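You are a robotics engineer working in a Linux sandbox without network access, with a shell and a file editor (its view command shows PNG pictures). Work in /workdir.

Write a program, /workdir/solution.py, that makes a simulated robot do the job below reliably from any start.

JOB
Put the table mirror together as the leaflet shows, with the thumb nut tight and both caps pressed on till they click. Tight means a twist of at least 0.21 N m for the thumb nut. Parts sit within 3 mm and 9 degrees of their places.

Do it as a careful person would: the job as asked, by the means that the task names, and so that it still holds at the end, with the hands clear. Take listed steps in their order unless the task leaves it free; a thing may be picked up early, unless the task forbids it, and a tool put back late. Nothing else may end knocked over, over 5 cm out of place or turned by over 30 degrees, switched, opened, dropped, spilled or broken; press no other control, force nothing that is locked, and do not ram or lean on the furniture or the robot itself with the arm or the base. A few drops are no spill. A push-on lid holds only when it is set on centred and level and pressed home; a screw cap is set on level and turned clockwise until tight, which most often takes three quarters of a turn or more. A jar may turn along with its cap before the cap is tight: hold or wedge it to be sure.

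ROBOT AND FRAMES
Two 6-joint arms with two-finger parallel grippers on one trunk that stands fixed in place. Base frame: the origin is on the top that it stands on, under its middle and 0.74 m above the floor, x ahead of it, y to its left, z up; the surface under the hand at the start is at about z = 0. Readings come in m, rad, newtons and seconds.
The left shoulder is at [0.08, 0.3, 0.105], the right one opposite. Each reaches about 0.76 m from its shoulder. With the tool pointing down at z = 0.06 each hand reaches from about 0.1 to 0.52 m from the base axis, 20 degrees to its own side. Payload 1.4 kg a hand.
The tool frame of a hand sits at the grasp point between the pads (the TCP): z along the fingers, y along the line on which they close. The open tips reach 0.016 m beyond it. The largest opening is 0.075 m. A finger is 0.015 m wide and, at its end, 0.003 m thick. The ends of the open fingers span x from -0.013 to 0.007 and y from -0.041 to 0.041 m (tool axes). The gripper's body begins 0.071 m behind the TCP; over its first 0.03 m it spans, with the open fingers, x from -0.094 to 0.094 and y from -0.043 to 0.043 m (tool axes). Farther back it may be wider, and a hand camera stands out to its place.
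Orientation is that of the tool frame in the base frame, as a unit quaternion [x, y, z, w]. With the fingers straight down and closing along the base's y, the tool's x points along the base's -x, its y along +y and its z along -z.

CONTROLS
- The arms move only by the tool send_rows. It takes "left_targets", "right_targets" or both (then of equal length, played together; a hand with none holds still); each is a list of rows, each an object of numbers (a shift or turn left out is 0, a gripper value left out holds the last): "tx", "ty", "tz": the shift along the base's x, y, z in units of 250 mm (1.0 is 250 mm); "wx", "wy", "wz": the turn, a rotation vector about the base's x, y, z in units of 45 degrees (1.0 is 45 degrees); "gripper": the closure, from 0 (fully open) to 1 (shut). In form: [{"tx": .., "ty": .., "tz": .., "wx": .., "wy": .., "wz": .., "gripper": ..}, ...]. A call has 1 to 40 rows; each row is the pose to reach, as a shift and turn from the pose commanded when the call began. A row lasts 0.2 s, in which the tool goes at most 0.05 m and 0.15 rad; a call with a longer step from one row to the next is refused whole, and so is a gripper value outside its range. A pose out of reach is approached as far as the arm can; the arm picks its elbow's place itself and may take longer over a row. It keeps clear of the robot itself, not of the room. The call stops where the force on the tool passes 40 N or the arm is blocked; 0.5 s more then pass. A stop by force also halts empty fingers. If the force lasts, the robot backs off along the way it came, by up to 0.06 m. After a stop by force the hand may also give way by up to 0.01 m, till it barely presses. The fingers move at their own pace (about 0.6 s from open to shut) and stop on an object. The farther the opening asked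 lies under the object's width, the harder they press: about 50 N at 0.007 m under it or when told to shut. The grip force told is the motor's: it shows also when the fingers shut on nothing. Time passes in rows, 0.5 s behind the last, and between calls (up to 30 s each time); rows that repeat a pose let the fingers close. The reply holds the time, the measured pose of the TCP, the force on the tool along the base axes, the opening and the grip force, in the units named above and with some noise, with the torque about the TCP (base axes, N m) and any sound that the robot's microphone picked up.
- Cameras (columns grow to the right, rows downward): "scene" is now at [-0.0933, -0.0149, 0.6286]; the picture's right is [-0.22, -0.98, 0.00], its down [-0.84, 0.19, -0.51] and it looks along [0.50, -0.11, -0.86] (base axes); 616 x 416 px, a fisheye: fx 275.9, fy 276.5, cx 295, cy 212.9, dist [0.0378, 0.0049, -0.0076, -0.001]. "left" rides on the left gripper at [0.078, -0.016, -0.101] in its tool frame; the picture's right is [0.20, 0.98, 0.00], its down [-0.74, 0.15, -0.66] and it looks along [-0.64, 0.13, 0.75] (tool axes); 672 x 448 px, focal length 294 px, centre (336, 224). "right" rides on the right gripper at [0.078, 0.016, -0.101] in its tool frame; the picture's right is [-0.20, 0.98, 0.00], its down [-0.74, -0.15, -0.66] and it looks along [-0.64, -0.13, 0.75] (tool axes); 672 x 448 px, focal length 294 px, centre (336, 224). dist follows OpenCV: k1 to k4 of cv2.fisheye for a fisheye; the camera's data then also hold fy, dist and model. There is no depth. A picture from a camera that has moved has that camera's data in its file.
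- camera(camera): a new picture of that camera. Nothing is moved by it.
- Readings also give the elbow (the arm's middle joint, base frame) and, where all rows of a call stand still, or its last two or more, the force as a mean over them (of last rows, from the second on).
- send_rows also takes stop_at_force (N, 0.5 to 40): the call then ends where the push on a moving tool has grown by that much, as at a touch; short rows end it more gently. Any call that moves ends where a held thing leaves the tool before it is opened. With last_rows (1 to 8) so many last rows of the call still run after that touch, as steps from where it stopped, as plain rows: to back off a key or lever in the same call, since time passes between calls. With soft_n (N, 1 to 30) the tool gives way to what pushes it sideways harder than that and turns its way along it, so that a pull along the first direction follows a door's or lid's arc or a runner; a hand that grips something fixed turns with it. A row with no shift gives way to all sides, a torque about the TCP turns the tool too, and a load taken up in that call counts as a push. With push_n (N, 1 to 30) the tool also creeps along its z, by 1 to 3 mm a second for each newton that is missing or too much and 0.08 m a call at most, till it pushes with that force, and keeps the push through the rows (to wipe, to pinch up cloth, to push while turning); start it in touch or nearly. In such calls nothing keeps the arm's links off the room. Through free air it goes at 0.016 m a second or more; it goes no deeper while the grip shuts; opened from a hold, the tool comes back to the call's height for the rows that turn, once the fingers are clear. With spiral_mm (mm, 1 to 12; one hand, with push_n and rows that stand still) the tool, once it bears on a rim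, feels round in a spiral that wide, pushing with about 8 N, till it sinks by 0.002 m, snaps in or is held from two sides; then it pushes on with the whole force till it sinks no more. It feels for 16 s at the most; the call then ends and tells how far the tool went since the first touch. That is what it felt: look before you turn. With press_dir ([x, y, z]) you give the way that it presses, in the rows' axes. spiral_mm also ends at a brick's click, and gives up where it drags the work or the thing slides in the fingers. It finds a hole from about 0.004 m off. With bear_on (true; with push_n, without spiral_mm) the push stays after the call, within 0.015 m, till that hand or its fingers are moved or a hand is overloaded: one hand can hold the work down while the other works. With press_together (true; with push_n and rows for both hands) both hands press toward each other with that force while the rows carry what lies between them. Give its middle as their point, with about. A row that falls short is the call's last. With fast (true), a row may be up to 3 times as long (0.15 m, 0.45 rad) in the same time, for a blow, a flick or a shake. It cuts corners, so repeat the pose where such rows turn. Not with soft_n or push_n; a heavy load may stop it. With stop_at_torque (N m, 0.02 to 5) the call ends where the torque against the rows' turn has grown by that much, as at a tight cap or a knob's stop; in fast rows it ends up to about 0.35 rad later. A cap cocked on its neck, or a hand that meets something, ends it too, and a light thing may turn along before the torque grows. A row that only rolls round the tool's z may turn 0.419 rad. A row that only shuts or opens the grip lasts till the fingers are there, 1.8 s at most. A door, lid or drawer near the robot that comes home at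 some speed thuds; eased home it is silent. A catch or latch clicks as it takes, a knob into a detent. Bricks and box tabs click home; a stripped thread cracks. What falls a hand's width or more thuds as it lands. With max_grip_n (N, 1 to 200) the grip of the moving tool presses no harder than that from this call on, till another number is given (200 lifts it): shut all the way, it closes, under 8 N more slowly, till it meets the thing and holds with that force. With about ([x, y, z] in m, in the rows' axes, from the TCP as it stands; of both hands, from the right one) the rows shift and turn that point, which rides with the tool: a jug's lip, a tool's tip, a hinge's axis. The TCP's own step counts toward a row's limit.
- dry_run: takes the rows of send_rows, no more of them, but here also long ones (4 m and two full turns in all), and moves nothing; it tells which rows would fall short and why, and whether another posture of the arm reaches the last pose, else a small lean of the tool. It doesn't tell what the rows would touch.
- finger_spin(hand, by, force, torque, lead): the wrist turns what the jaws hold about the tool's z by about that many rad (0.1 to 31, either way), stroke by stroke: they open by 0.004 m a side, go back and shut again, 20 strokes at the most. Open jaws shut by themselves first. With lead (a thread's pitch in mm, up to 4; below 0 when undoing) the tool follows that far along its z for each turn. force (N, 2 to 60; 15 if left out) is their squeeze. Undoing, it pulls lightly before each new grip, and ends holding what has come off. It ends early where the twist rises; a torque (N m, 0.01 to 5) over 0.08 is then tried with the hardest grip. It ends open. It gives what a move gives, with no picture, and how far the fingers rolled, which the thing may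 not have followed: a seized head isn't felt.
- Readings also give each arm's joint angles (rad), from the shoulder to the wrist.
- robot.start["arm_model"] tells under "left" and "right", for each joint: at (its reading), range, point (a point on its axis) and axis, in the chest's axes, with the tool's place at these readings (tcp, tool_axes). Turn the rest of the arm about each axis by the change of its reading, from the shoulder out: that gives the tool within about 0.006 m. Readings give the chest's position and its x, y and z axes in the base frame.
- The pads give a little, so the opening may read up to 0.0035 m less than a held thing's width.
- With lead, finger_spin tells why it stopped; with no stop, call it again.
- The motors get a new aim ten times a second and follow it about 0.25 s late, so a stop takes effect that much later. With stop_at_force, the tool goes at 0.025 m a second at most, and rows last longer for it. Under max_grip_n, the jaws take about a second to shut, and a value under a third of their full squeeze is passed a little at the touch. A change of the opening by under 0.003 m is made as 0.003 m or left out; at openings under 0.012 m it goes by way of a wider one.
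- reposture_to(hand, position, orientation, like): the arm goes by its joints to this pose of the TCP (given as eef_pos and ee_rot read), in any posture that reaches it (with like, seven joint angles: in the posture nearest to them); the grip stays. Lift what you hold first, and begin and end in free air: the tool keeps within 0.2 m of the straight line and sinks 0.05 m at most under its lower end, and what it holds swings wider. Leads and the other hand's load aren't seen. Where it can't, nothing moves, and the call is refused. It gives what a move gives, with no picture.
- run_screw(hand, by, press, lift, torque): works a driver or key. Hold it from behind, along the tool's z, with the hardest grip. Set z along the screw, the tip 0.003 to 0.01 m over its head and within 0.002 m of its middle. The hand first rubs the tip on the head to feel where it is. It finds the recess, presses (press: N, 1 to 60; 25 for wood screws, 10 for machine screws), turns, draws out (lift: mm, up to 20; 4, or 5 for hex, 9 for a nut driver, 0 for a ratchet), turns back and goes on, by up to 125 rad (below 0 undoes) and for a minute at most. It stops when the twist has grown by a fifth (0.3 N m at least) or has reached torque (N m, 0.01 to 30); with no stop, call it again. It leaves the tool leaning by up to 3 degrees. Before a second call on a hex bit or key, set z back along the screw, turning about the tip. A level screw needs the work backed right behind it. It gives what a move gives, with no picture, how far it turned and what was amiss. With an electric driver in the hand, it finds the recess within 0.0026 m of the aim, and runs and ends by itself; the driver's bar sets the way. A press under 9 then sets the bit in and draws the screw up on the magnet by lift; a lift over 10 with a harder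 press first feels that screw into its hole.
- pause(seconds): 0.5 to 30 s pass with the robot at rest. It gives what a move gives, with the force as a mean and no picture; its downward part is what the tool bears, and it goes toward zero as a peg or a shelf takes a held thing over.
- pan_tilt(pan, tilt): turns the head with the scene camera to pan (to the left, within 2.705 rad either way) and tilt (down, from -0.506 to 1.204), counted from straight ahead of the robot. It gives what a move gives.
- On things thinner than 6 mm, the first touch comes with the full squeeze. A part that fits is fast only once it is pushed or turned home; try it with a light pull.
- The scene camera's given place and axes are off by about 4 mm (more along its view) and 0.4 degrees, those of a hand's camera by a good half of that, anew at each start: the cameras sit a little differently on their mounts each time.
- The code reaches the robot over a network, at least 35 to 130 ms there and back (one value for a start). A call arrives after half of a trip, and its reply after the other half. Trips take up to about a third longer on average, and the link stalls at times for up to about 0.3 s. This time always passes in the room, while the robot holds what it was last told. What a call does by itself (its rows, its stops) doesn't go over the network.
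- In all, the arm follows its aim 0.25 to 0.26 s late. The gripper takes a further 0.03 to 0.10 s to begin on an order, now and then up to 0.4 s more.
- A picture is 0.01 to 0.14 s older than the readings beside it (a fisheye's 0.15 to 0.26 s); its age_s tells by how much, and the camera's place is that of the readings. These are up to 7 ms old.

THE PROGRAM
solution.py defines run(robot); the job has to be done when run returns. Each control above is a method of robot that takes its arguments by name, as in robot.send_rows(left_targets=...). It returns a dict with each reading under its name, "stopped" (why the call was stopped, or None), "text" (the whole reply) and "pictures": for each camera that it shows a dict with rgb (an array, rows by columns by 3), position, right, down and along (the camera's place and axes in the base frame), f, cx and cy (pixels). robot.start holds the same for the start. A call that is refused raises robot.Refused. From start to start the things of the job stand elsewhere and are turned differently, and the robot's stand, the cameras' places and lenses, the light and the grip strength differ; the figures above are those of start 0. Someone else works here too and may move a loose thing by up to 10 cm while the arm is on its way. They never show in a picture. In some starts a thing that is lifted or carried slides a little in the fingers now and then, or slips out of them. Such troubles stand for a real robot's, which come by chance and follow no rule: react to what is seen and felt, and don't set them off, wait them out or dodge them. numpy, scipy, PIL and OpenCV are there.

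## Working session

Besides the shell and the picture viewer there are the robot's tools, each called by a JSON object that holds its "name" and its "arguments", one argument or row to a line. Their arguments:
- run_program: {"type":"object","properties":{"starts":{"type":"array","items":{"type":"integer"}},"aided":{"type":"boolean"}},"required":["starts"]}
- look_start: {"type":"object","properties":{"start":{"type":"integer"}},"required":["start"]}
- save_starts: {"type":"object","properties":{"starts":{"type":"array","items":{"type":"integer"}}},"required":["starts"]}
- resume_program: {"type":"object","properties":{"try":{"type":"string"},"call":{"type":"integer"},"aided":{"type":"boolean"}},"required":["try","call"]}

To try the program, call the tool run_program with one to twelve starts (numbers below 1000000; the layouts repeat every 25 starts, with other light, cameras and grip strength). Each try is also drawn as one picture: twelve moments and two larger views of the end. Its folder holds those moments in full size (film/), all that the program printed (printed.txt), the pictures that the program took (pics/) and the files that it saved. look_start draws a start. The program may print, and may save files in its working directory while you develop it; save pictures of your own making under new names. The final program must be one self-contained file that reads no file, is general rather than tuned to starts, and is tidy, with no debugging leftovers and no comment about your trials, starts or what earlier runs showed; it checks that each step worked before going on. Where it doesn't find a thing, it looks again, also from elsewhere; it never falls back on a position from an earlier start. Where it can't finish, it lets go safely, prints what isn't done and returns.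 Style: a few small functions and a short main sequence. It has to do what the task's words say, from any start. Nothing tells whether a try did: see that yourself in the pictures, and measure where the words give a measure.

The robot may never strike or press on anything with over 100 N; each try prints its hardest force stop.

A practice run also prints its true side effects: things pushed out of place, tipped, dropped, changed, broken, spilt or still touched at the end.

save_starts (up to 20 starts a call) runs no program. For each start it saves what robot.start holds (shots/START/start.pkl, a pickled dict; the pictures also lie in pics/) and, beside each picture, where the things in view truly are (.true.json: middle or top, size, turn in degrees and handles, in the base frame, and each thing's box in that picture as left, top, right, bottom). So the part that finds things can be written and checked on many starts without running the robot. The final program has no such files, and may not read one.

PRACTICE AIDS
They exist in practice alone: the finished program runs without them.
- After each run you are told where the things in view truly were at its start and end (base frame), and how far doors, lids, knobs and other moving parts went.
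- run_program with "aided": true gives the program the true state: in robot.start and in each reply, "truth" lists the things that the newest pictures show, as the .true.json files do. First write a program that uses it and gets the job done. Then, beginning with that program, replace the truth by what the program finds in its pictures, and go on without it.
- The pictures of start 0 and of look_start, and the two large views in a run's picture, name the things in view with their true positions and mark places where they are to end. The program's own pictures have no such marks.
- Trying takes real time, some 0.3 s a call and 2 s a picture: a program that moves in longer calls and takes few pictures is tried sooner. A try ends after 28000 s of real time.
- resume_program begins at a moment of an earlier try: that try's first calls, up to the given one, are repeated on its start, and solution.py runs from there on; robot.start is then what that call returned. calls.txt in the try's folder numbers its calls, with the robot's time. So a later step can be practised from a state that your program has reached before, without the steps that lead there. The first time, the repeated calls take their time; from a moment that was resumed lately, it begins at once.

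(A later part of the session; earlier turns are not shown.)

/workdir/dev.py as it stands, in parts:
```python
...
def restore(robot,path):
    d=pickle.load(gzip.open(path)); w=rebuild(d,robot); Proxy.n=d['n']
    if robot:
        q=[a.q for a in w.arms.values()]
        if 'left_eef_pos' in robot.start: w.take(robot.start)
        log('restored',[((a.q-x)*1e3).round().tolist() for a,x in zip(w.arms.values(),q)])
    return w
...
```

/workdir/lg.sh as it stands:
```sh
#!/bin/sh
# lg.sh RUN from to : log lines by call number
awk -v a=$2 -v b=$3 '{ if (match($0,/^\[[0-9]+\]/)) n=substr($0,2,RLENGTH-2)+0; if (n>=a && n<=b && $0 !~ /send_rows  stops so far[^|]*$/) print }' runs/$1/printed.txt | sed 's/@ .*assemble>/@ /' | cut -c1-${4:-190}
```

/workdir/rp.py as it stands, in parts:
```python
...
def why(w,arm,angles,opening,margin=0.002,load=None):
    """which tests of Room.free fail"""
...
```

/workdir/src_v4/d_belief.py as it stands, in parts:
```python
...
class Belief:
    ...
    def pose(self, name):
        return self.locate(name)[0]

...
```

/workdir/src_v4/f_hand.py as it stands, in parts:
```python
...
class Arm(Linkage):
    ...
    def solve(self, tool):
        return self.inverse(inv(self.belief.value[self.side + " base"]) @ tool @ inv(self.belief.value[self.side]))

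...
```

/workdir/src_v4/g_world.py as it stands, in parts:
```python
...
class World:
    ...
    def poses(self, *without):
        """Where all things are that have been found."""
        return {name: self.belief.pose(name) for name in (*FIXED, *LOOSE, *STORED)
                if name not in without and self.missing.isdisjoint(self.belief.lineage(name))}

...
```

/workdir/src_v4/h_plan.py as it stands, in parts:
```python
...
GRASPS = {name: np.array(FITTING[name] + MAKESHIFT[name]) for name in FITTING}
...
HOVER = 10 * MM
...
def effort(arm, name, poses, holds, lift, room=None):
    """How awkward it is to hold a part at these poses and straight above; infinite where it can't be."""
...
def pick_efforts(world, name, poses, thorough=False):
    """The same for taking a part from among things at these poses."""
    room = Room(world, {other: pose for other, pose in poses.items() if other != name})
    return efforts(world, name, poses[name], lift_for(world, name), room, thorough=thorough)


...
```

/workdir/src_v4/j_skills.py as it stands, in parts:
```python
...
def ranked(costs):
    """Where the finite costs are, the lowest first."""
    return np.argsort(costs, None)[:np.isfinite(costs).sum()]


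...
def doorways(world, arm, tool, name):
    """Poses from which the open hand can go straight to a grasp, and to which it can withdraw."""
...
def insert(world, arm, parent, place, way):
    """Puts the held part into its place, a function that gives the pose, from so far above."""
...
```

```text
truly, at the start (base frame, m): mirror foot middle [0.372, 0.048, 0.044], turned -29.0 degrees; cream column middle [0.206, -0.071, 0.025], turned 61.0 degrees; crossbar middle [0.085, -0.177, 0.016], turned 177.0 degrees; forked post middle [0.147, 0.096, 0.059], turned 0.0 degrees; forked post middle [0.213, 0.096, 0.059], turned 0.0 degrees; round mirror middle [0.64, 0.096, 0.08], turned 0.0 degrees; thumb nut middle [0.348, -0.126, 0.008], turned 166.0 degrees; post cap middle [0.549, -0.025, 0.009], turned 65.0 degrees; post cap middle [0.519, 0.145, 0.009], turned 130.0 degrees; leaflet middle [0.521, 0.324, 0.133], turned 3.0 degrees
truly, at the end (base frame, m): mirror foot middle [0.372, 0.048, 0.044], turned -29.0 degrees; cream column middle [0.206, -0.071, 0.025], turned 61.0 degrees; crossbar middle [0.085, -0.177, 0.016], turned 177.0 degrees; forked post middle [0.147, 0.096, 0.059], turned 0.0 degrees; forked post middle [0.213, 0.096, 0.059], turned 0.0 degrees; round mirror middle [0.64, 0.096, 0.08], turned 0.0 degrees; thumb nut middle [0.348, -0.126, 0.008], turned 166.0 degrees; post cap middle [0.549, -0.025, 0.009], turned 65.0 degrees; post cap middle [0.519, 0.145, 0.009], turned 130.0 degrees; leaflet middle [0.521, 0.324, 0.133], turned 3.0 degrees
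cro 80/166 pos2 89/41 !pos1 57/43 p0.8 !mir 63/25 p0.5 col 91/38 cap2 88/27 cap1 85/14 | 
[82] look r foo 99/76 cap1 94/100 cap2 94/81 | 
[84] look r foo 96/123 !mir 2/135 p0.1 cap1 97/132 cap2 96/57 | 
[86] look r foo 92/175 !mir 4/125 p0.1 cap1 98/130 cap2 94/55 | 
[88] look r foo 99/156 !rac 19/125 p0.3 !mir 1/91 p0.2 cap1 97/95 | 
[90] look r cap1 93/96 cap2 95/137 | 
[93] guess l rack 0.9 [0.64 0.11] up1
[93] look l !rac 20/130 p0.5 !foo 47/40 p1.0 !mir 19/187 p0.4 cap2 87/111 !rac 20/132 p0.5 !rac 20/132 p0.5 !rac 20/132 p0.5 rac 92/145 | 
[96] look r rac 93/137 mir 94/90 cap1 99/115 cap2 95/56 | 
[98] look r foo 99/46 rac 96/128 mir 79/79 cap1 95/101 cap2 96/96 | 
[101] look l  | 
[103] look l rac 72/175 foo 64/168 mir 72/159 cap2 96/68 | 
[105] look l  | 
[108] look r cro 92/111 hol 93/103 pos2 96/144 pos1 85/131 !col 63/78 p0.7 !nut 46/48 p0.9 | 
[110] look r foo 99/84 mir 80/21 cap1 94/107 cap2 98/68 | 
[112] look r foo 99/115 hol 95/107 pos1 88/80 pos2 87/89 cap2 94/118 | 
[112] TROUBLE no place on the table suits all steps @ _run_module_as_main>_run_code>run>assemble>place_foot>choose_site
setback: no place on the table suits all steps
[112] CHECKPOINT foot 357s
[113] look s foo 84/70 hol 93/112 cro 79/167 pos2 88/43 pos1 83/44 col 76/38 | 
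[116] look l  | 
[118] look l foo 72/84 | 
[118] TROUBLE no hand can get to where it could look @ _run_module_as_main>_run_code>run>assemble>place_foot>survey>vantage
setback: no hand can get to where it could look
[118] CHECKPOINT foot 369s
[119] look s foo 95/86 rac 92/108 hol 90/112 cro 82/167 pos2 89/43 !pos1 50/44 p0.8 mir 69/79 col 84/38 cap2 88/27 cap1 91/25 | 
[121] look l hol 94/78 pos2 72/78 pos1 87/143 | 
[121] TROUBLE no hand can get to where it could look @ _run_module_as_main>_run_code>run>assemble>place_foot>survey>vantage
setback: no hand can get to where it could look
[121] CHECKPOINT foot 374s
[122] look s foo 94/86 rac 93/108 hol 89/112 cro 83/167 pos2 88/42 !pos1 50/44 p0.8 mir 68/79 col 85/38 cap2 88/27 cap1 91/25 | 
[124] look l foo 71/52 !hol 12/108 p1.0 !cap2 21/70 p0.6 | 
[126] look l hol 95/84 pos2 71/76 pos1 91/132 | 
[126] TROUBLE no hand can get to where it could look @ _run_module_as_main>_run_code>run>assemble>place_foot>survey>vantage
setback: no hand can get to where it could look
not done: foot, column, crossbar, nut, post 1, post 2, mirror, cap 1, cap 2
[127] end 387s cpu 63 {'pan_tilt': 1, 'n pan_tilt': 1, 'send_rows': 193, 'n send_rows': 75, 'camera': 55, 'n camera': 51}

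start 219: the program ran to its end; ended at 837 s after 431 calls; force stops 0; side effects: none; picture: runs/029_start219/film.png
truly, at the start (base frame, m): mirror foot middle [0.352, -0.12, 0.044], turned 55.0 degrees; cream column middle [0.358, -0.277, 0.025], turned -145.0 degrees; crossbar middle [0.146, 0.078, 0.016], turned -35.0 degrees; forked post middle [0.243, 0.105, 0.059], turned -45.0 degrees; forked post middle [0.289, 0.059, 0.059], turned -45.0 degrees; round mirror middle [0.591, -0.243, 0.08], turned -45.0 degrees; thumb nut middle [0.55, -0.106, 0.008], turned 52.0 degrees; post cap middle [0.531, -0.058, 0.009], turned 132.0 degrees; post cap middle [0.413, -0.327, 0.009], turned 85.0 degrees; leaflet middle [0.571, 0.095, 0.133], turned -44.0 degrees
truly, at the end (base frame, m): mirror foot middle [0.132, -0.044, 0.044], turned 68.0 degrees; cream column middle [0.132, -0.043, 0.041], turned -87.0 degrees; crossbar middle [0.132, -0.044, 0.082], turned -112.0 degrees; forked post middle [0.102, -0.118, 0.127], turned -112.0 degrees; forked post middle [0.162, 0.031, 0.127], turned -112.0 degrees; round mirror middle [0.132, -0.044, 0.162], turned 68.0 degrees; thumb nut middle [0.132, -0.044, 0.083], turned 67.0 degrees; post cap middle [0.162, 0.031, 0.179], turned 68.0 degrees; post cap middle [0.101, -0.118, 0.179], turned 158.0 degrees; leaflet middle [0.571, 0.095, 0.133], turned -44.0 degrees
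ls
[357] at cap 1 pitch 38 roll 0 up -0.8
[360] look l rac 93/168 cap1 88/117 | 
[360] in hand cap 1 [0.6 0.0 -1.0 -0.2 0.1 0.1] w21.5
[362] look l pos1 95/149 foo 99/79 cro 99/81 cap1 92/87 pos2 69/58 col 91/31 nut 76/36 | 
[366] look l pos1 94/108 foo 99/107 cro 93/96 cap1 83/78 pos2 83/34 col 88/48 nut 79/42 | 
[368] look l pos1 94/113 foo 99/103 cro 96/95 cap1 85/73 pos2 86/38 col 85/48 nut 79/42 | 
[368] steered cap 1 [-0.2 0.1 0.9 0.2 -0.3 0.3] 7 calls
[372] lowered cap 1 [1.6 2.2 2.1 1.0 -0.8 0.3]
[375] look l pos1 94/144 foo 99/97 cro 98/96 !pos2 57/59 p0.7 cap1 98/82 col 87/43 nut 78/36 | 
[375] released cap 1 post 1 [0.7 0.1 0.6 -0.7 0.4 -0.3]
[375] choice left 32 0.9
[377] look l pos1 97/135 foo 99/47 cro 98/75 pos2 97/66 cap1 98/74 col 87/27 nut 97/66 | 
[379] look l pos1 96/148 foo 99/54 cro 97/47 pos2 98/67 cap1 94/65 col 86/42 nut 99/69 | 
[379] steered left [1.4 -0.1 0.3 -0.1 0.4 0.1] 3 calls
[384] send_rows  heard: snap
done: cap 1
[386] CHECKPOINT cap 2 948s
[387] look s foo 99/65 cro 83/55 !pos2 57/40 p1.0 pos1 99/12 rac 75/147 hol 77/64 col 99/17 !cap1 60/51 p0.9 !nut 70/25 p0.0 cap2 92/30 | 
[387] choice right 2 2.8
[391] look r rac 96/145 cap2 94/140 | 
[393] look r rac 95/130 cap2 86/171 | 
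[395] look r rac 94/129 cap2 88/171 | 
[397] look r rac 95/129 cap2 90/170 | 
[397] steered right [0.1 -0.5 -0.0 0.1 -0.1 0.0] 5 calls
[397] at cap 2 pitch 30 roll 0 up -0.9
[400] look r rac 96/155 cap2 97/125 | 
[400] in hand cap 2 [-0.1 -0.0 -0.3 0.1 0.8 -0.0] w21.8
[402] look r pos2 92/139 foo 99/116 cro 99/96 cap2 96/69 pos1 99/15 col 83/40 nut 87/42 | 
[405] look r pos2 94/87 foo 98/154 cro 99/46 cap2 96/62 col 87/40 nut 84/40 | 
[407] look r pos2 86/165 foo 99/164 cro 99/43 cap2 97/63 col 85/41 nut 89/41 | 
[411] steered cap 2 [-0.3 -0.1 1.2 0.1 -0.4 -0.1] 10 calls
[415] lowered cap 2 [2.6 1.2 1.7 -0.1 -1.1 0.4]
[418] look r pos2 88/177 foo 98/148 cro 99/43 pos1 99/18 cap2 84/60 col 81/38 cap1 96/33 nut 96/38 | 
[418] released cap 2 post 2 [1.0 -0.8 -0.0 0.1 0.9 1.3]
[418] choice right 16 0.9
[420] look r pos2 95/126 !foo 46/39 p1.0 cro 97/56 pos1 94/43 cap2 84/129 cap1 81/32 nut 90/44 foo 99/34 | 
[423] look r pos2 90/128 foo 95/71 cro 90/76 pos1 99/24 cap2 91/108 col 83/32 cap1 98/31 nut 99/42 | 
[423] steered right [0.2 -1.1 0.3 0.0 -0.2 0.3] 4 calls
[427] send_rows  heard: snap
done: cap 2
the mirror is assembled
[431] end 1018s cpu 64 {'pan_tilt': 1, 'n pan_tilt': 1, 'send_rows': 792, 'n send_rows': 318, 'camera': 100, 'n camera': 112}

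start 220: the program ran to its end; ended at 766 s after 420 calls; force stops 0; side effects: none; picture: runs/029_start220/film.png
truly, at the start (base frame, m): mirror foot middle [0.166, 0.056, 0.044], turned -36.0 degrees; cream column middle [0.294, 0.161, 0.025], turned 72.0 degrees; crossbar middle [0.521, 0.226, 0.016], turned -51.0 degrees; forked post middle [0.396, 0.153, 0.059], turned -90.0 degrees; forked post middle [0.396, 0.087, 0.059], turned -90.0 degrees; round mirror middle [0.396, -0.34, 0.08], turned -90.0 degrees; thumb nut middle [0.435, -0.02, 0.008], turned 141.0 degrees; post cap middle [0.325, -0.195, 0.009], turned 68.0 degrees; post cap middle [0.138, -0.078, 0.009], turned -163.0 degrees; leaflet middle [0.598, -0.125, 0.133], turned -89.0 degrees
truly, at the end (base frame, m): mirror foot middle [0.215, 0.02, 0.044], turned -76.0 degrees; cream column middle [0.215, 0.02, 0.041], turned 20.0 degrees; crossbar middle [0.215, 0.02, 0.082], turned -76.0 degrees; forked post middle [0.196, 0.097, 0.127], turned -76.0 degrees; forked post middle [0.235, -0.057, 0.127], turned -76.0 degrees; round mirror middle [0.215, 0.02, 0.162], turned 104.0 degrees; thumb nut middle [0.215, 0.02, 0.083], turned -23.0 degrees; post cap middle [0.235, -0.057, 0.179], turned 105.0 degrees; post cap middle [0.196, 0.097, 0.179], turned -166.0 degrees; leaflet middle [0.598, -0.125, 0.133], turned -89.0 degrees
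 hand cap 1 [-0.7 0.0 0.3 0.1 0.5 0.0] w21.6
[354] look r pos1 90/148 foo 99/117 cro 87/97 cap1 86/79 hol 88/94 !col 38/39 p0.0 nut 93/42 | 
[359] look r pos1 86/86 foo 98/151 cro 96/42 cap1 78/53 !col 45/41 p0.0 nut 86/42 | 
[359] steered cap 1 [0.1 -0.5 -0.5 -0.0 0.2 -0.2] 6 calls
[363] lowered cap 1 [-0.1 0.0 1.7 -0.1 -1.1 0.6]
[366] look r pos1 84/111 foo 98/145 cro 79/44 pos2 93/45 cap1 90/57 col 92/37 nut 93/37 | 
[366] released cap 1 post 1 [0.1 -0.4 0.5 -0.0 -0.3 1.1]
[366] choice right 51 0.9
[368] look r pos1 96/107 foo 97/60 cro 93/44 pos2 88/63 cap1 95/78 hol 75/73 col 88/50 nut 74/59 | 
[371] look r pos1 92/118 foo 99/71 cro 93/52 pos2 87/64 cap1 82/63 col 86/54 nut 88/62 | 
[371] steered right [0.1 -0.4 -0.2 0.3 -0.4 0.4] 4 calls
[375] send_rows  heard: snap
done: cap 1
[377] CHECKPOINT cap 2 863s
[378] look s foo 99/63 rac 91/99 !cro 62/68 p0.8 !pos2 63/55 p0.9 hol 79/71 col 88/18 cap1 87/43 cap2 89/41 !nut 46/27 p0.0 | 
[378] choice left 2 2.8
[382] look l foo 85/105 !cro 55/74 p0.9 col 79/136 cap2 80/139 !nut 34/56 p1.0 | 
[384] look l foo 84/50 !cro 54/71 p1.0 cap2 83/163 | 
[386] look l foo 84/51 !cro 33/93 p1.0 cap2 84/168 | 
[388] look l foo 86/52 !cro 52/92 p1.0 cap2 82/165 | 
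[388] steered left [0.5 -0.0 0.2 0.0 0.3 0.0] 5 calls
[388] at cap 2 pitch 30 roll 0 up -0.9
[391] look l foo 72/59 !cro 59/99 p0.9 pos1 99/44 col 79/32 cap2 95/116 | 
[391] in hand cap 2 [-0.8 -0.0 -0.0 -0.1 0.4 -0.1] w21.8
[393] look l pos2 78/145 foo 99/120 cro 97/99 cap2 95/73 hol 95/94 !pos1 42/26 p0.8 col 84/39 nut 97/39 | 
[396] look l pos2 93/85 foo 99/147 cro 87/45 cap2 92/56 hol 95/111 col 99/42 nut 97/43 | 
[399] look l pos2 90/84 foo 99/151 cro 87/45 cap2 95/57 hol 95/108 col 99/41 nut 97/43 | 
[401] steered cap 2 [-0.8 -0.6 0.0 -0.1 0.3 -0.3] 9 calls
[405] lowered cap 2 [0.7 -1.2 1.4 -0.8 -0.7 0.1]
[408] look l pos2 99/111 foo 99/144 cro 90/43 hol 85/122 pos1 84/75 cap2 99/55 col 99/38 cap1 87/36 nut 95/38 | 
[408] released cap 2 post 2 [-0.8 -0.4 0.8 0.4 0.7 -0.5]
[408] choice left 32 0.9
[410] look l pos2 96/129 foo 97/47 cro 98/70 pos1 74/42 cap2 96/69 hol 91/134 col 96/26 cap1 91/34 nut 86/68 | 
[412] look l pos2 95/145 foo 94/57 cro 99/46 pos1 71/44 cap2 96/61 hol 89/136 col 99/40 cap1 88/35 nut 95/71 | 
[412] steered left [0.2 -1.0 0.7 -0.3 0.5 0.3] 3 calls
[416] send_rows  heard: snap
done: cap 2
the mirror is assembled
[420] end 931s cpu 62 {'pan_tilt': 1, 'n pan_tilt': 1, 'send_rows': 723, 'n send_rows': 316, 'camera': 87, 'n camera': 103}
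```

```bash
cd /workdir && grep -H "TROUBLE\|STOP\|NO ROUTE\|heard: thud\|halfway\|REFUSED\|shut at" runs/029*/printed.txt | grep -v "no hand can get\|torque grew" | sed 's/runs.029_start//; s/.printed.txt//; s/@ .*assemble>/@ /' | cut -c1-170; grep -h "site" runs/029*/printed.txt; ./lg.sh 029_start210 395 434 150
```

```text
202:[307] send_rows STOP the right tool went since the first touch: [0.0005, 0.002, -0.022] | stopped in row 3 (right hand): it sank and bears again, or is held from two 
205:[83] send_rows STOP the left tool went since the first touch: [0.0, -0.0004, -0.0055] | stopped in row 3 (left hand): it sank and bears again, or is held from two sid
205:[397] halfway [200.0 360.0 0.0 0.0 0.0 0.0] [200.0 360.0 0.0 0.0 0.0 0.0]
210:[60] TROUBLE not found: cap 1 @ search
210:[106] TROUBLE not found: cap 1 @ search
210:[434] TROUBLE the place for the mirror is out of reach @ fit_part>insert>bring
210:[435] TROUBLE the place for the mirror is out of reach @ fit_part>insert>bring
210:[436] TROUBLE the place for the mirror is out of reach @ fit_part>insert>bring
210:[437] TROUBLE the place for the mirror is out of reach @ fit_part>insert>bring
210:[438] TROUBLE the place for the mirror is out of reach @ fit_part>insert>bring
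210:[439] TROUBLE the place for the mirror is out of reach @ fit_part>insert>bring
211:[292] send_rows STOP the left tool went since the first touch: [0.0022, -0.0023, -0.0168] | stopped in row 3 (left hand): it sank and bears again, or is held from two
213:[241] shut at 0.0
213:[243] TROUBLE the fingers have missed the nut @ fit_part>tighten>seize
213:[409] TROUBLE the cap 2 is not where it should be @ fit_part>fetch>pick>reach_for>look
213:[416] TROUBLE the cap 2 is not where it should be @ fit_part>fetch>pick>reach_for>look
213:[424] TROUBLE the cap 2 is not where it should be @ fit_part>fetch>pick>reach_for>look
213:[442] TROUBLE the cap 2 is not where it should be @ fit_part>fetch>pick>reach_for>look
213:[478] TROUBLE the cap 2 is not where it should be @ fit_part>fetch>pick>reach_for>look
213:[502] TROUBLE the cap 2 is not where it should be @ fit_part>fetch>pick>reach_for>look
215:[401] halfway [100.0 120.0 0.0 0.0 0.0 30.0] [100.0 120.0 0.0 0.0 0.0 30.0]
217:[299] send_rows STOP the left tool went since the first touch: [-0.0009, -0.0034, -0.022] | stopped in row 3 (left hand): it sank and bears again, or is held from two
217:[374] TROUBLE the right arm was stopped @ fit_part>press_home>follow>send>command
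217:[375] NO ROUTE, rising
217:[375] TROUBLE the right arm is at the end of its reach @ fit_part>press_home>approach>travel>rise>glide
217:[419] halfway [100.0 80.0 0.0 0.0 0.0 0.0] [100.0 80.0 0.0 0.0 0.0 0.0]
217:[420] send_rows STOP heard: thud | stopped in row 23 (right hand): the held thing left the tool; the commanded pose is now the measured one
217:[420] TROUBLE the cap 2 has slipped out of the fingers @ fit_part>fetch>set_down>bring>approach>travel>follow>send>command
217:[440] halfway [167.2 75.9 14.5 -125.6 33.7 96.4] [167.8 75.5 11.4 -110.4 29.6 110.4]
217:[441] send_rows STOP stopped in row 23 (right hand): the held thing left the tool; the commanded pose is now the measured one
217:[441] TROUBLE the cap 2 has slipped out of the fingers @ fit_part>fetch>set_down>bring>approach>travel>follow>send>command
217:[448] TROUBLE the cap 2 is out of reach @ fit_part>fetch>pick><genexpr>>choices
217:[449] TROUBLE the cap 2 is out of reach @ fit_part>fetch>pick><genexpr>>choices
217:[450] TROUBLE the cap 2 is out of reach @ fit_part>fetch>pick><genexpr>>choices
217:[451] TROUBLE the cap 2 is out of reach @ fit_part>fetch>pick><genexpr>>choices
218:[46] TROUBLE not found: rack @ search
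218:[79] TROUBLE not found: rack @ search
218:[112] TROUBLE no place on the table suits all steps @ place_foot>choose_site
219:[145] send_rows STOP the right tool went since the first touch: [0.0013, 0.0025, -0.0055] | stopped in row 3 (right hand): it sank and bears again, or is held from tw
[47] site [140.0 0.0 0.0 0.0 0.0 90.0]
[40] site [120.0 60.0 0.0 -0.0 -0.0 -90.0]
[154] site [100.0 100.0 0.0 0.0 0.0 90.0]
[44] site [120.0 60.0 0.0 0.0 0.0 -75.0]
[50] site [120.0 -60.0 0.0 -0.0 -0.0 -90.0]
[40] site [140.0 -20.0 0.0 -0.0 -0.0 -90.0]
[43] site [120.0 -80.0 0.0 -0.0 -0.0 -105.0]
[112] TROUBLE no place on the table suits all steps @ _run_module_as_main>_run_code>run>assemble>place_foot>choose_site
[42] site [140.0 -40.0 0.0 0.0 0.0 75.0]
[44] site [160.0 80.0 0.0 0.0 0.0 -75.0]
[396] look r cro 77/105 foo 99/69 pos1 72/114 hol 95/106 pos2 79/160 nut 90/255 | 
[396] released post 1 crossbar [-0.0 0.2 0.1 0.3 -0.2 -0.6]
done: post 1
[396] CHECKPOINT post 2 1015s
[397] look s foo 99/89 !cro 67/45 p0.8 !mir 8/29 p0.0 nut 78/54 | 
[397] choice left 1 1.4
[400] look l pos2 86/116 hol 93/87 foo 81/163 cro 85/134 col 83/89 cap1 97/81 nut 99/14 | 
[402] look l pos2 88/162 hol 96/95 foo 87/134 cro 99/19 cap1 97/87 | 
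[404] look l pos2 88/154 hol 94/93 foo 92/132 cro 99/15 cap1 97/85 | 
[404] steered left [0.6 0.6 0.1 -0.1 0.0 -0.0] 3 calls
[404] at post 2 pitch 15 roll 0 up -1.0
[407] look l pos2 95/104 hol 97/115 foo 90/172 cro 86/61 col 91/51 cap1 95/80 | 
[407] in hand post 2 [-0.9 -0.0 -0.7 -0.1 -0.7 -0.2] w15.2
[409] look l pos2 95/100 cro 99/64 foo 98/28 cap1 96/137 | 
[412] look l cro 98/57 pos2 94/103 foo 99/37 cap1 94/142 | 
[415] look l cro 94/59 pos2 96/102 foo 99/38 cap1 95/143 | 
[415] steered post 2 [0.2 -0.5 0.7 0.0 -0.1 -0.1] 7 calls
[420] lowered post 2 [1.8 -0.3 -0.2 -0.1 -0.8 0.3]
[423] look l cro 97/135 foo 99/130 pos2 85/104 hol 94/19 col 99/23 nut 97/218 cap1 97/105 | 
[423] released post 2 crossbar [-0.0 0.0 -0.2 -0.2 -0.3 0.8]
done: post 2
[423] CHECKPOINT mirror 1053s
[424] look s foo 97/69 rac 79/125 cro 83/69 !pos1 66/43 p0.9 mir 80/81 col 99/14 !nut 34/37 p0.6 cap2 99/38 | 
[424] choice right 2 2.2
[424] choice right 3 2.6
[424] choice right 7 4.0
[424] choice right 0 6.1
[427] look r rac 97/143 mir 67/179 cap2 95/81 | 
[429] look r rac 88/189 !mir 26/166 p0.8 cap2 92/97 mir 86/163 | 
[431] look r rac 93/190 mir 90/166 cap2 90/98 | 
[431] steered right [-0.1 -0.8 1.1 0.7 0.2 -0.1] 3 calls
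[431] at mirror pitch 0 roll 0 up -1.0
[434] look r rac 98/200 mir 82/107 cap2 89/90 | 
[434] in hand mirror [0.4 0.1 -2.4 -0.2 0.3 0.3] w12.0
[434] TROUBLE the place for the mirror is out of reach @ fit_part>insert>bring
setback: the place for the mirror is out of reach
[434] CHECKPOINT mirror 1070s
```

```bash
cd /workdir && ./lg.sh 029_start213 18 44 170; echo ...; ./lg.sh 029_start213 425 442 170; echo; ./lg.sh 029_start218 18 80 170
```

```text
[18] guess s leaflet 1.24 [0.56 0.12] up1
[18] guess s foot 1.05 [ 0.42 -0.08] up1
[18] guess s rack 0.76 [ 0.6  -0.25] up1
[18] guess s holder 1.02 [0.27 0.08] up1
[18] guess s crossbar 1.04 [ 0.23 -0.18] up1
[18] guess s column 1.3 [ 0.23 -0.01] up1
[18] guess s cap 1 1.18 [ 0.55 -0.28] up1
[18] guess s cap 2 0.84 [-0.06  0.39] up1
[18] guess s nut 1.45 [ 0.39 -0.48] up1
[18] look s foo 85/84 rac 85/113 hol 88/82 cro 93/152 col 87/40 cap1 95/26 cap2 91/26 nut 88/31 | 
[19] look l  | 
[20] look r nut 93/90 | 
[22] look r foo 91/121 hol 90/75 !pos1 55/38 p1.0 col 92/152 !pos1 58/38 p1.0 | 
[24] look r rac 90/73 mir 89/126 cap1 95/95 nut 89/116 | 
[26] look r cro 88/109 nut 93/147 | 
[30] look l !cap2 49/129 p0.7 | 
[32] look l !cap2 55/103 p0.7 | 
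[34] look l !cap2 26/76 p0.3 | 
[36] look l cap2 95/36 | 
[39] look l  | 
[41] look l pos2 88/141 | 
[43] look l pos2 89/161 | 
...
[425] look s foo 99/45 cro 83/52 !pos2 45/33 p0.9 rac 73/147 hol 88/95 cap1 85/53 !nut 52/33 p0.1 | 
[428] look l !cap2 15/32 p0.1 !cap2 9/54 p0.1 !cap2 28/44 p0.1 !cap2 31/57 p0.1 | 
[431] look l  | 
[432] guess s cap 2 0.8 [-0.06  0.39] up1
[432] look s foo 99/45 cro 90/53 !pos2 42/33 p0.9 rac 72/147 hol 86/95 cap1 85/52 !nut 50/33 p0.1 cap2 91/25 | 
[434] look l  | 
[436] look l !cap2 17/140 p0.6 !cap2 19/126 p0.6 !cap2 21/100 p0.6 cap2 71/43 | 
[436] choice left 1 2.6
[438] send_rows  left hand out of reach, approached as far as the arm can: row 10 (row 10: the arm can't take that pose from this posture; short by 0.009 m and 0.052 rad)
[440] look l  | 
[442] look l !cap2 3/128 p0.0 !cap2 14/113 p0.0 !cap2 54/126 p0.0 !cap2 44/72 p0.0 | 
[442] TROUBLE the cap 2 is not where it should be @ fit_part>fetch>pick>reach_for>look
setback: the cap 2 is not where it should be
[442] CHECKPOINT cap 2 1073s

[18] guess s leaflet 1.09 [0.52 0.33] up1
[18] guess s foot 1.17 [0.37 0.06] up1
[18] guess s rack 0.7 [0.64 0.11] up1
[18] guess s holder 1.05 [0.18 0.11] up1
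[18] guess s crossbar 1.06 [ 0.09 -0.17] up1
[18] guess s column 1.14 [ 0.21 -0.06] up1
[18] guess s cap 1 1.06 [ 0.55 -0.02] up1
[18] guess s cap 2 0.99 [0.52 0.15] up1
[18] guess s nut 1.01 [ 0.01 -0.28] up1
[18] look s foo 94/86 rac 70/115 hol 90/111 cro 84/169 col 86/37 cap1 96/31 cap2 99/31 !nut 33/43 p0.0 | 
[19] look l  | 
[20] look r  | 
[22] look r foo 96/133 hol 87/140 pos1 89/104 col 93/160 | 
[24] look r foo 99/53 rac 69/125 mir 70/79 cap1 96/98 cap2 83/82 | 
[27] look r cro 85/126 !nut 35/176 p0.1 !nut 35/176 p0.1 !nut 62/62 p0.1 nut 98/23 | 
[30] look r foo 98/101 rac 80/132 mir 75/91 cap1 96/69 cap2 92/74 | 
[32] look r foo 92/158 mir 85/118 cap1 96/88 cap2 89/62 | 
[34] look r !rac 49/109 p0.8 foo 97/123 mir 91/97 cap1 94/98 cap2 93/51 | 
[36] look r foo 99/113 !mir 63/107 p0.8 cap1 95/101 cap2 96/67 | 
[38] look r foo 94/106 !rac 55/151 p0.9 mir 73/94 cap1 89/57 cap2 94/61 | 
[40] guess r rack 0.61 [0.73 0.11] up1
[40] look r foo 99/96 !rac 37/139 p0.8 mir 97/148 cap2 94/127 cap1 93/72 !rac 37/140 p0.7 !rac 37/140 p0.7 !rac 37/140 p0.7 !rac 49/131 p0.7 | 
[42] look r foo 99/41 !rac 52/145 p0.4 !mir 32/192 p0.2 cap1 85/102 | 
[44] look r !rac 25/95 p0.4 !mir 19/72 p0.2 cap1 98/112 | 
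[46] TROUBLE not found: rack @ search
setback: not found: rack
[46] CHECKPOINT foot 183s
[47] look s foo 94/87 hol 88/112 cro 82/166 pos2 92/42 !pos1 56/43 p0.8 !mir 34/73 p0.2 col 84/38 cap2 88/27 cap1 91/26 | 
[49] look l foo 99/58 !mir 60/103 p0.7 cap2 83/107 !mir 43/176 p0.6 | 
[52] look r foo 99/17 !rac 42/122 p0.7 mir 76/105 cap1 95/92 | 
[55] look l cap2 97/94 cap1 95/71 | 
[57] look l !rac 12/117 p0.4 !mir 12/95 p0.2 cap2 93/134 cap1 94/88 | 
[60] look r cap1 97/91 cap2 92/114 | 
[63] look l !rac 31/71 p0.8 !mir 11/233 p0.4 cap2 97/105 | 
[66] look r foo 99/137 !mir 5/90 p0.3 cap2 96/117 cap1 99/70 | 
[69] look l !rac 22/140 p0.6 !mir 32/158 p0.2 cap2 83/114 | 
[72] look r foo 92/212 !mir 8/117 p0.0 cap1 84/102 cap2 96/60 | 
[75] look l !foo 57/156 p0.9 !mir 11/63 p0.1 cap2 99/94 | 
[78] look r foo 99/51 cap2 94/49 cap1 95/87 | 
[79] TROUBLE not found: rack @ search
setback: not found: rack
[79] CHECKPOINT foot 283s
[80] look s foo 95/87 hol 87/113 cro 80/166 pos2 89/41 !pos1 57/43 p0.8 !mir 63/25 p0.5 col 91/38 cap2 88/27 cap1 85/14 | 
```

```bash
cd /workdir && ./lg.sh 029_start217 366 384 260; ./lg.sh 029_start217 408 426 170; cat t_f.py; export OMP_NUM_THREADS=1; python t_f.py 029_start217 444 448
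```

```text
[374] send_rows  right hand out of reach, approached as far as the arm can: row 1 (row 1: the arm would meet the robot's body; short by 0.006 m and 0.035 rad)
[374] TROUBLE the right arm was stopped @ fit_part>press_home>follow>send>command
setback: the right arm was stopped
[374] CHECKPOINT cap 1 927s
[375] look s foo 99/66 !cro 36/53 p0.9 pos2 73/31 rac 78/153 hol 86/96 !cap1 32/31 p0.6 !nut 22/28 p0.1 cap2 93/31 | 
[375] choice right 36 1.1
[375] NO ROUTE, rising
[375] TROUBLE the right arm is at the end of its reach @ fit_part>press_home>approach>travel>rise>glide
setback: the right arm is at the end of its reach
[375] CHECKPOINT cap 1 931s
[376] look s foo 99/66 !cro 38/54 p0.9 !pos2 69/30 p0.8 rac 77/153 hol 87/96 !cap1 24/31 p0.5 !nut 22/28 p0.1 cap2 93/31 | 
[376] choice right 2 6.2
[378] look r pos1 95/109 foo 90/147 !cro 3/46 p1.0 !pos2 31/85 p0.1 cap1 76/51 col 88/37 nut 92/36 | 
[380] look r pos1 96/136 foo 89/190 !cro 41/38 p1.0 pos2 75/61 cap1 66/83 col 86/40 nut 92/39 | 
[382] look r pos1 96/139 foo 94/180 cro 73/40 pos2 87/50 cap1 72/85 col 89/40 nut 94/40 | 
[383] steered right [-0.0 0.5 -0.0 -0.1 -0.1 -0.3] 4 calls
[383] at cap 1 pitch 30 roll 0 up -0.9
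[409] CHECKPOINT cap 2 997s
[410] look s foo 99/66 cro 79/54 !pos2 66/33 p0.8 rac 74/153 hol 87/96 cap1 69/52 !nut 70/28 p0.0 | 
[410] choice right 0 7.2
[412] look r rac 91/100 cap2 97/152 | 
[414] look r rac 89/147 cap2 83/159 | 
[416] look r rac 89/142 cap2 88/161 | 
[416] steered right [-0.3 -0.1 -0.2 0.1 0.0 0.3] 3 calls
[416] at cap 2 pitch 15 roll 0 up -1.0
[419] look r rac 88/98 cap2 96/103 | 
[419] in hand cap 2 [0.3 0.0 -0.5 -0.1 0.9 0.1] w21.9
[419] halfway [100.0 80.0 0.0 0.0 0.0 0.0] [100.0 80.0 0.0 0.0 0.0 0.0]
[420] send_rows STOP heard: thud | stopped in row 23 (right hand): the held thing left the tool; the commanded pose is now the measured one
[420] TROUBLE the cap 2 has slipped out of the fingers @ fit_part>fetch>set_down>bring>approach>travel>follow>send>command
setback: the cap 2 has slipped out of the fingers
[420] CHECKPOINT cap 2 1019s
[423] guess s cap 2 0.81 [0.44 0.07] up-0
[423] look s foo 95/64 cro 86/52 !pos2 69/36 p0.8 rac 76/153 hol 87/96 col 93/17 cap1 78/51 !nut 67/28 p0.1 cap2 83/41 | 
[424] look l  | 
[425] look r  | 
"""t_f.py RUN n n : full overlays before (top) and after measuring"""
from rp import *
run=sys.argv[1]; ims=[]
for n in map(int,sys.argv[2:]):
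    w,v=world_at(run,n); a=overlay(v,sc=1); w.measure_all(v); flush(w); ims.append(np.vstack([a,overlay(v,sc=1)]))
h=max(i.shape[0] for i in ims); show([np.pad(i,((0,h-i.shape[0]),(0,0),(0,0))) for i in ims])
[444] look s foo 93/64 cro 90/52 pos2 71/35 rac 75/153 hol 86/97 col 90/17 cap1 76/52 !nut 66/28 p0.0 | 
[448] look r pos2 89/107 foo 71/103 cro 97/58 hol 82/99 col 82/55 !cap2 63/123 p0.7 nut 99/17 | 
```

View /tmp/a.png

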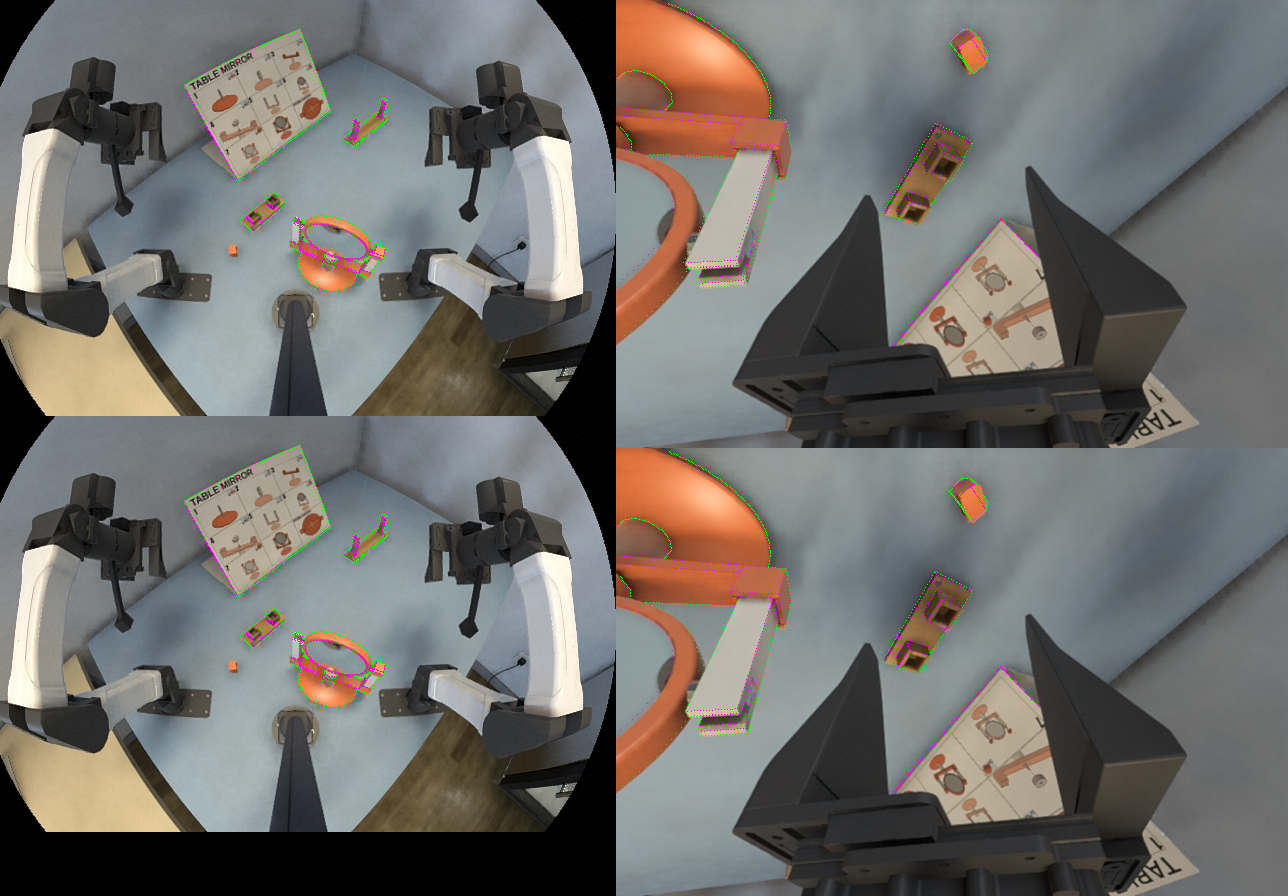

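```bash
cd /workdir && cat > /tmp/t1.py <<'EOF'
import os; os.chdir('/workdir'); import sys; sys.path.insert(0,'/workdir')
from rp import *
w=restore(None,'runs/029_start217/ck_448.pkl'); name='cap 2'; P=w.belief.pose(name); print(P)
c=pick_efforts(w,name,w.poses(),True); print([(k//c.shape[1],k%c.shape[1],round(c.flat[k],1)) for k in ranked(c)])
for arm in w.arms.values():
  for k,st in enumerate(GRASPS['cap']):
    e=effort(arm,name,P,st,HOVER)
    for j in np.flatnonzero(np.isfinite(e)):
        T=P@st[j]; print(arm.side,k,j,round(e[j],1),T[:3,2],why(w,arm,arm.solve(T),(0.0228,0.0428),0), len(list(doorways(w,arm,T,name))))
EOF
export OMP_NUM_THREADS=1; python /tmp/t1.py 2>&1 | cut -c1-220 | head -50
```

```text
[[ 0.   -0.97 -0.23  0.15]
 [-0.   -0.23  0.97  0.14]
 [-1.   -0.   -0.    0.01]
 [ 0.    0.    0.    1.  ]]
[]
left 8 2 1.1 [ 0.15 -0.63 -0.77] (['cap 2: finger -13 16'], 'own -23', 'lee 0.207') 0
left 10 2 0.6 [ 0.08 -0.33 -0.94] (['cap 2: finger -10 19'], 'own -27', 'lee 0.440') 0
left 12 2 0.5 [ 0. -0. -1.] (['cap 2: finger -9 13'], 'own 0', 'lee 0.667') 26
left 14 2 4.6 [-0.17  0.75 -0.64] (['leaflet: finger -6 92', 'leaflet: balls [17 18 19 20] -5', 'leaflet: balls [17 18 19 20] -2', 'rack: finger -6 92', 'rack: balls [17 18 19 20] -5', 'rack: balls [17 18 19 20] -2', 'ho
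left 20 0 2.5 [-0.05 -0.84 -0.54] (['leaflet: finger -24 209', 'leaflet: balls [17 18 19 20 21 22 23 24] -23', 'leaflet: balls [17 18 19 20] -20', 'leaflet: balls [17 18 19 20] -15', 'rack: finger -24 209', 'rack: balls 
left 21 0 2.3 [-0.12 -0.86 -0.5 ] (['leaflet: finger -34 263', 'leaflet: balls [16 17 18 19 20 21 22 23 24] -31', 'leaflet: balls [16 17 18 19 20 21 22 23] -28', 'leaflet: balls [17 18 19 20 21] -23', 'rack: finger -34 2
left 39 0 4.9 [ 0.04 -0.68 -0.73] (['cap 2: finger -15 12'], 'own -18', 'lee 0.051') 0
left 40 0 2.3 [-0.05 -0.7  -0.71] (['leaflet: finger -0 3', 'rack: finger -0 3', 'holder: finger -0 3', 'foot: finger -0 3', 'crossbar: finger -0 3', 'column: finger -0 3', 'cap 1: finger -0 3', 'cap 2: finger -17 16', '
left 41 0 2.1 [-0.15 -0.73 -0.67] (['leaflet: finger -11 54', 'leaflet: balls [17 18] -6', 'leaflet: balls [17] -2', 'rack: finger -11 54', 'rack: balls [17 18] -6', 'rack: balls [17] -2', 'holder: finger -11 54', 'holde
left 45 0 2.8 [-0.09 -0.74 -0.67] (['leaflet: finger -11 59', 'leaflet: balls [17 18] -6', 'leaflet: balls [17] -3', 'rack: finger -11 59', 'rack: balls [17 18] -6', 'rack: balls [17] -3', 'holder: finger -11 59', 'holde
left 61 2 4.2 [ 0.32 -0.73 -0.61] (['leaflet: balls [37 39 40] -21', 'leaflet: balls [37 39 40] -18', 'leaflet: balls [39 40] -15', 'rack: balls [37 39 40] -21', 'rack: balls [37 39 40] -18', 'rack: balls [39 40] -15', '
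left 65 2 3.2 [ 0.18 -0.79 -0.59] (['leaflet: balls [37 39 40] -23', 'leaflet: balls [37 39 40] -20', 'leaflet: balls [39 40] -16', 'rack: balls [37 39 40] -23', 'rack: balls [37 39 40] -20', 'rack: balls [39 40] -16', '
left 68 2 4.3 [ 0.19 -0.8  -0.57] (['leaflet: balls [38 39 40] -26', 'leaflet: balls [38 39 40] -26', 'leaflet: balls [37 38 39 40] -23', 'rack: balls [38 39 40] -26', 'rack: balls [38 39 40] -26', 'rack: balls [37 38 39
left 69 2 2.6 [ 0.11 -0.82 -0.57] (['leaflet: balls [38 39 40] -28', 'leaflet: balls [38 39 40] -25', 'leaflet: balls [37 39 40] -21', 'rack: balls [38 39 40] -28', 'rack: balls [38 39 40] -25', 'rack: balls [37 39 40] -
left 70 2 2.3 [ 0.03 -0.83 -0.55] (['leaflet: finger -0 3', 'leaflet: balls [38 39 40] -26', 'leaflet: balls [39 40] -23', 'leaflet: balls [37 39 40] -19', 'rack: finger -0 3', 'rack: balls [38 39 40] -26', 'rack: balls 
left 71 2 5.0 [ 0.19 -0.79 -0.59] (['leaflet: balls [39 40] -15', 'leaflet: balls [39 40] -12', 'leaflet: balls [38 39 40] -21', 'rack: balls [39 40] -15', 'rack: balls [39 40] -12', 'rack: balls [38 39 40] -21', 'holder
left 72 2 2.6 [ 0.11 -0.81 -0.58] (['leaflet: balls [39 40] -16', 'leaflet: balls [39 40] -13', 'leaflet: balls [38 39 40] -19', 'rack: balls [39 40] -16', 'rack: balls [39 40] -13', 'rack: balls [38 39 40] -19', 'holder
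left 73 2 2.0 [ 0.03 -0.82 -0.57] (['leaflet: balls [39 40] -17', 'leaflet: balls [39 40] -22', 'leaflet: balls [39 40] -18', 'rack: balls [39 40] -17', 'rack: balls [39 40] -22', 'rack: balls [39 40] -18', 'holder: ball
left 74 2 2.0 [-0.04 -0.84 -0.54] (['leaflet: balls [37 39 40] -18', 'leaflet: balls [39 40] -20', 'leaflet: balls [39 40] -16', 'rack: balls [37 39 40] -18', 'rack: balls [39 40] -20', 'rack: balls [39 40] -16', 'holder
left 75 2 1.9 [ 0.03 -0.79 -0.61] (['leaflet: balls [39 40] -11', 'leaflet: balls [39 40] -8', 'leaflet: balls [39 40] -5', 'rack: balls [39 40] -11', 'rack: balls [39 40] -8', 'rack: balls [39 40] -5', 'holder: balls [3
left 76 2 1.6 [-0.05 -0.81 -0.58] (['leaflet: balls [39 40] -15', 'leaflet: balls [39 40] -12', 'leaflet: balls [39 40] -8', 'rack: balls [39 40] -15', 'rack: balls [39 40] -12', 'rack: balls [39 40] -8', 'holder: balls 
left 77 2 1.7 [-0.12 -0.83 -0.55] (['leaflet: balls [37 39 40] -18', 'leaflet: balls [39 40] -16', 'leaflet: balls [39 40] -12', 'rack: balls [37 39 40] -18', 'rack: balls [39 40] -16', 'rack: balls [39 40] -12', 'holder
right 13 0 1.4 [-0.17  0.75 -0.64] (['leaflet: balls [39] -1', 'rack: balls [39] -1', 'holder: balls [39] -1', 'foot: balls [39] -1', 'crossbar: balls [37 39 40] -96', 'crossbar: balls [37 40] -93', 'crossbar: balls [37 
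```

```bash
cd /workdir && grep -H -B3 "left the tool" runs/*/printed.txt | grep "left the tool\|in hand" | cut -c1-170; grep -n "^4[0-9][0-9]" runs/029_start217/calls.txt | sed -n '17,24p;38,44p' | cut -c1-200; ls runs/029_start217/film | head -20
```

```text
runs/024_start0/printed.txt:[438] send_rows STOP stopped in row 39 (left hand): the held thing left the tool; the commanded pose is now the measured one heard: thud | sto
runs/027_start104/printed.txt-[352] in hand cap 1 [-1.0 0.0 -0.3 -0.1 0.7 -0.0] w21.7
runs/027_start104/printed.txt:[353] send_rows STOP stopped in row 32 (left hand): the held thing left the tool; the commanded pose is now the measured one
runs/029_start217/printed.txt-[419] in hand cap 2 [0.3 0.0 -0.5 -0.1 0.9 0.1] w21.9
runs/029_start217/printed.txt:[420] send_rows STOP heard: thud | stopped in row 23 (right hand): the held thing left the tool; the commanded pose is now the measured one
runs/029_start217/printed.txt-[440] in hand cap 2 [0.6 0.2 -0.9 -0.1 1.4 0.3] w21.8
runs/029_start217/printed.txt:[441] send_rows STOP stopped in row 23 (right hand): the held thing left the tool; the commanded pose is now the measured one
416:416 805.8 s camera
417:417 807.4 s send_rows
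418:418 809.2 s send_rows
419:419 809.3 s camera
420:420 816.8 s send_rows
421:421 818.2 s send_rows
422:422 824.0 s send_rows
423:423 824.1 s camera
437:437 846.0 s send_rows
438:438 847.4 s send_rows
439:439 849.2 s send_rows
440:440 849.3 s camera
441:441 856.2 s send_rows
442:442 857.6 s send_rows
443:443 862.5 s send_rows
00_0s.png
01_38s.png
02_96s.png
03_147s.png
04_228s.png
05_311s.png
06_502s.png
07_637s.png
08_733s.png
09_792s.png
10_871s.png
11_878s.png
```

```bash
cd /workdir && export OMP_NUM_THREADS=1; python t_c.py 029_start218 rack 24 30 34 38 40 2>&1 | cut -c1-200; cat t_c.py
```

```text
[24] look r foo 99/53 rac 69/125 mir 70/79 cap1 96/98 cap2 83/82 | 
[30] look r foo 98/101 rac 80/132 mir 75/91 cap1 96/69 cap2 92/74 | 
[34] look r !rac 49/109 p0.8 foo 97/123 mir 91/97 cap1 94/98 cap2 93/51 | 
[38] look r foo 94/106 !rac 55/151 p0.9 mir 73/94 cap1 89/57 cap2 94/61 | 
[40] look r foo 99/96 !rac 37/139 p0.8 mir 97/148 cap2 94/127 cap1 93/72 | 
"""t_c.py RUN name n n n ... : crops after measuring"""
from rp import *
run,name=sys.argv[1:3]; ims=[]
for n in map(int,sys.argv[3:]):
    w,v=world_at(run,n); w.measure_all(v); flush(w)
    ims.append(crop(v,name,sc=3,half=55))
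show(ims)
```

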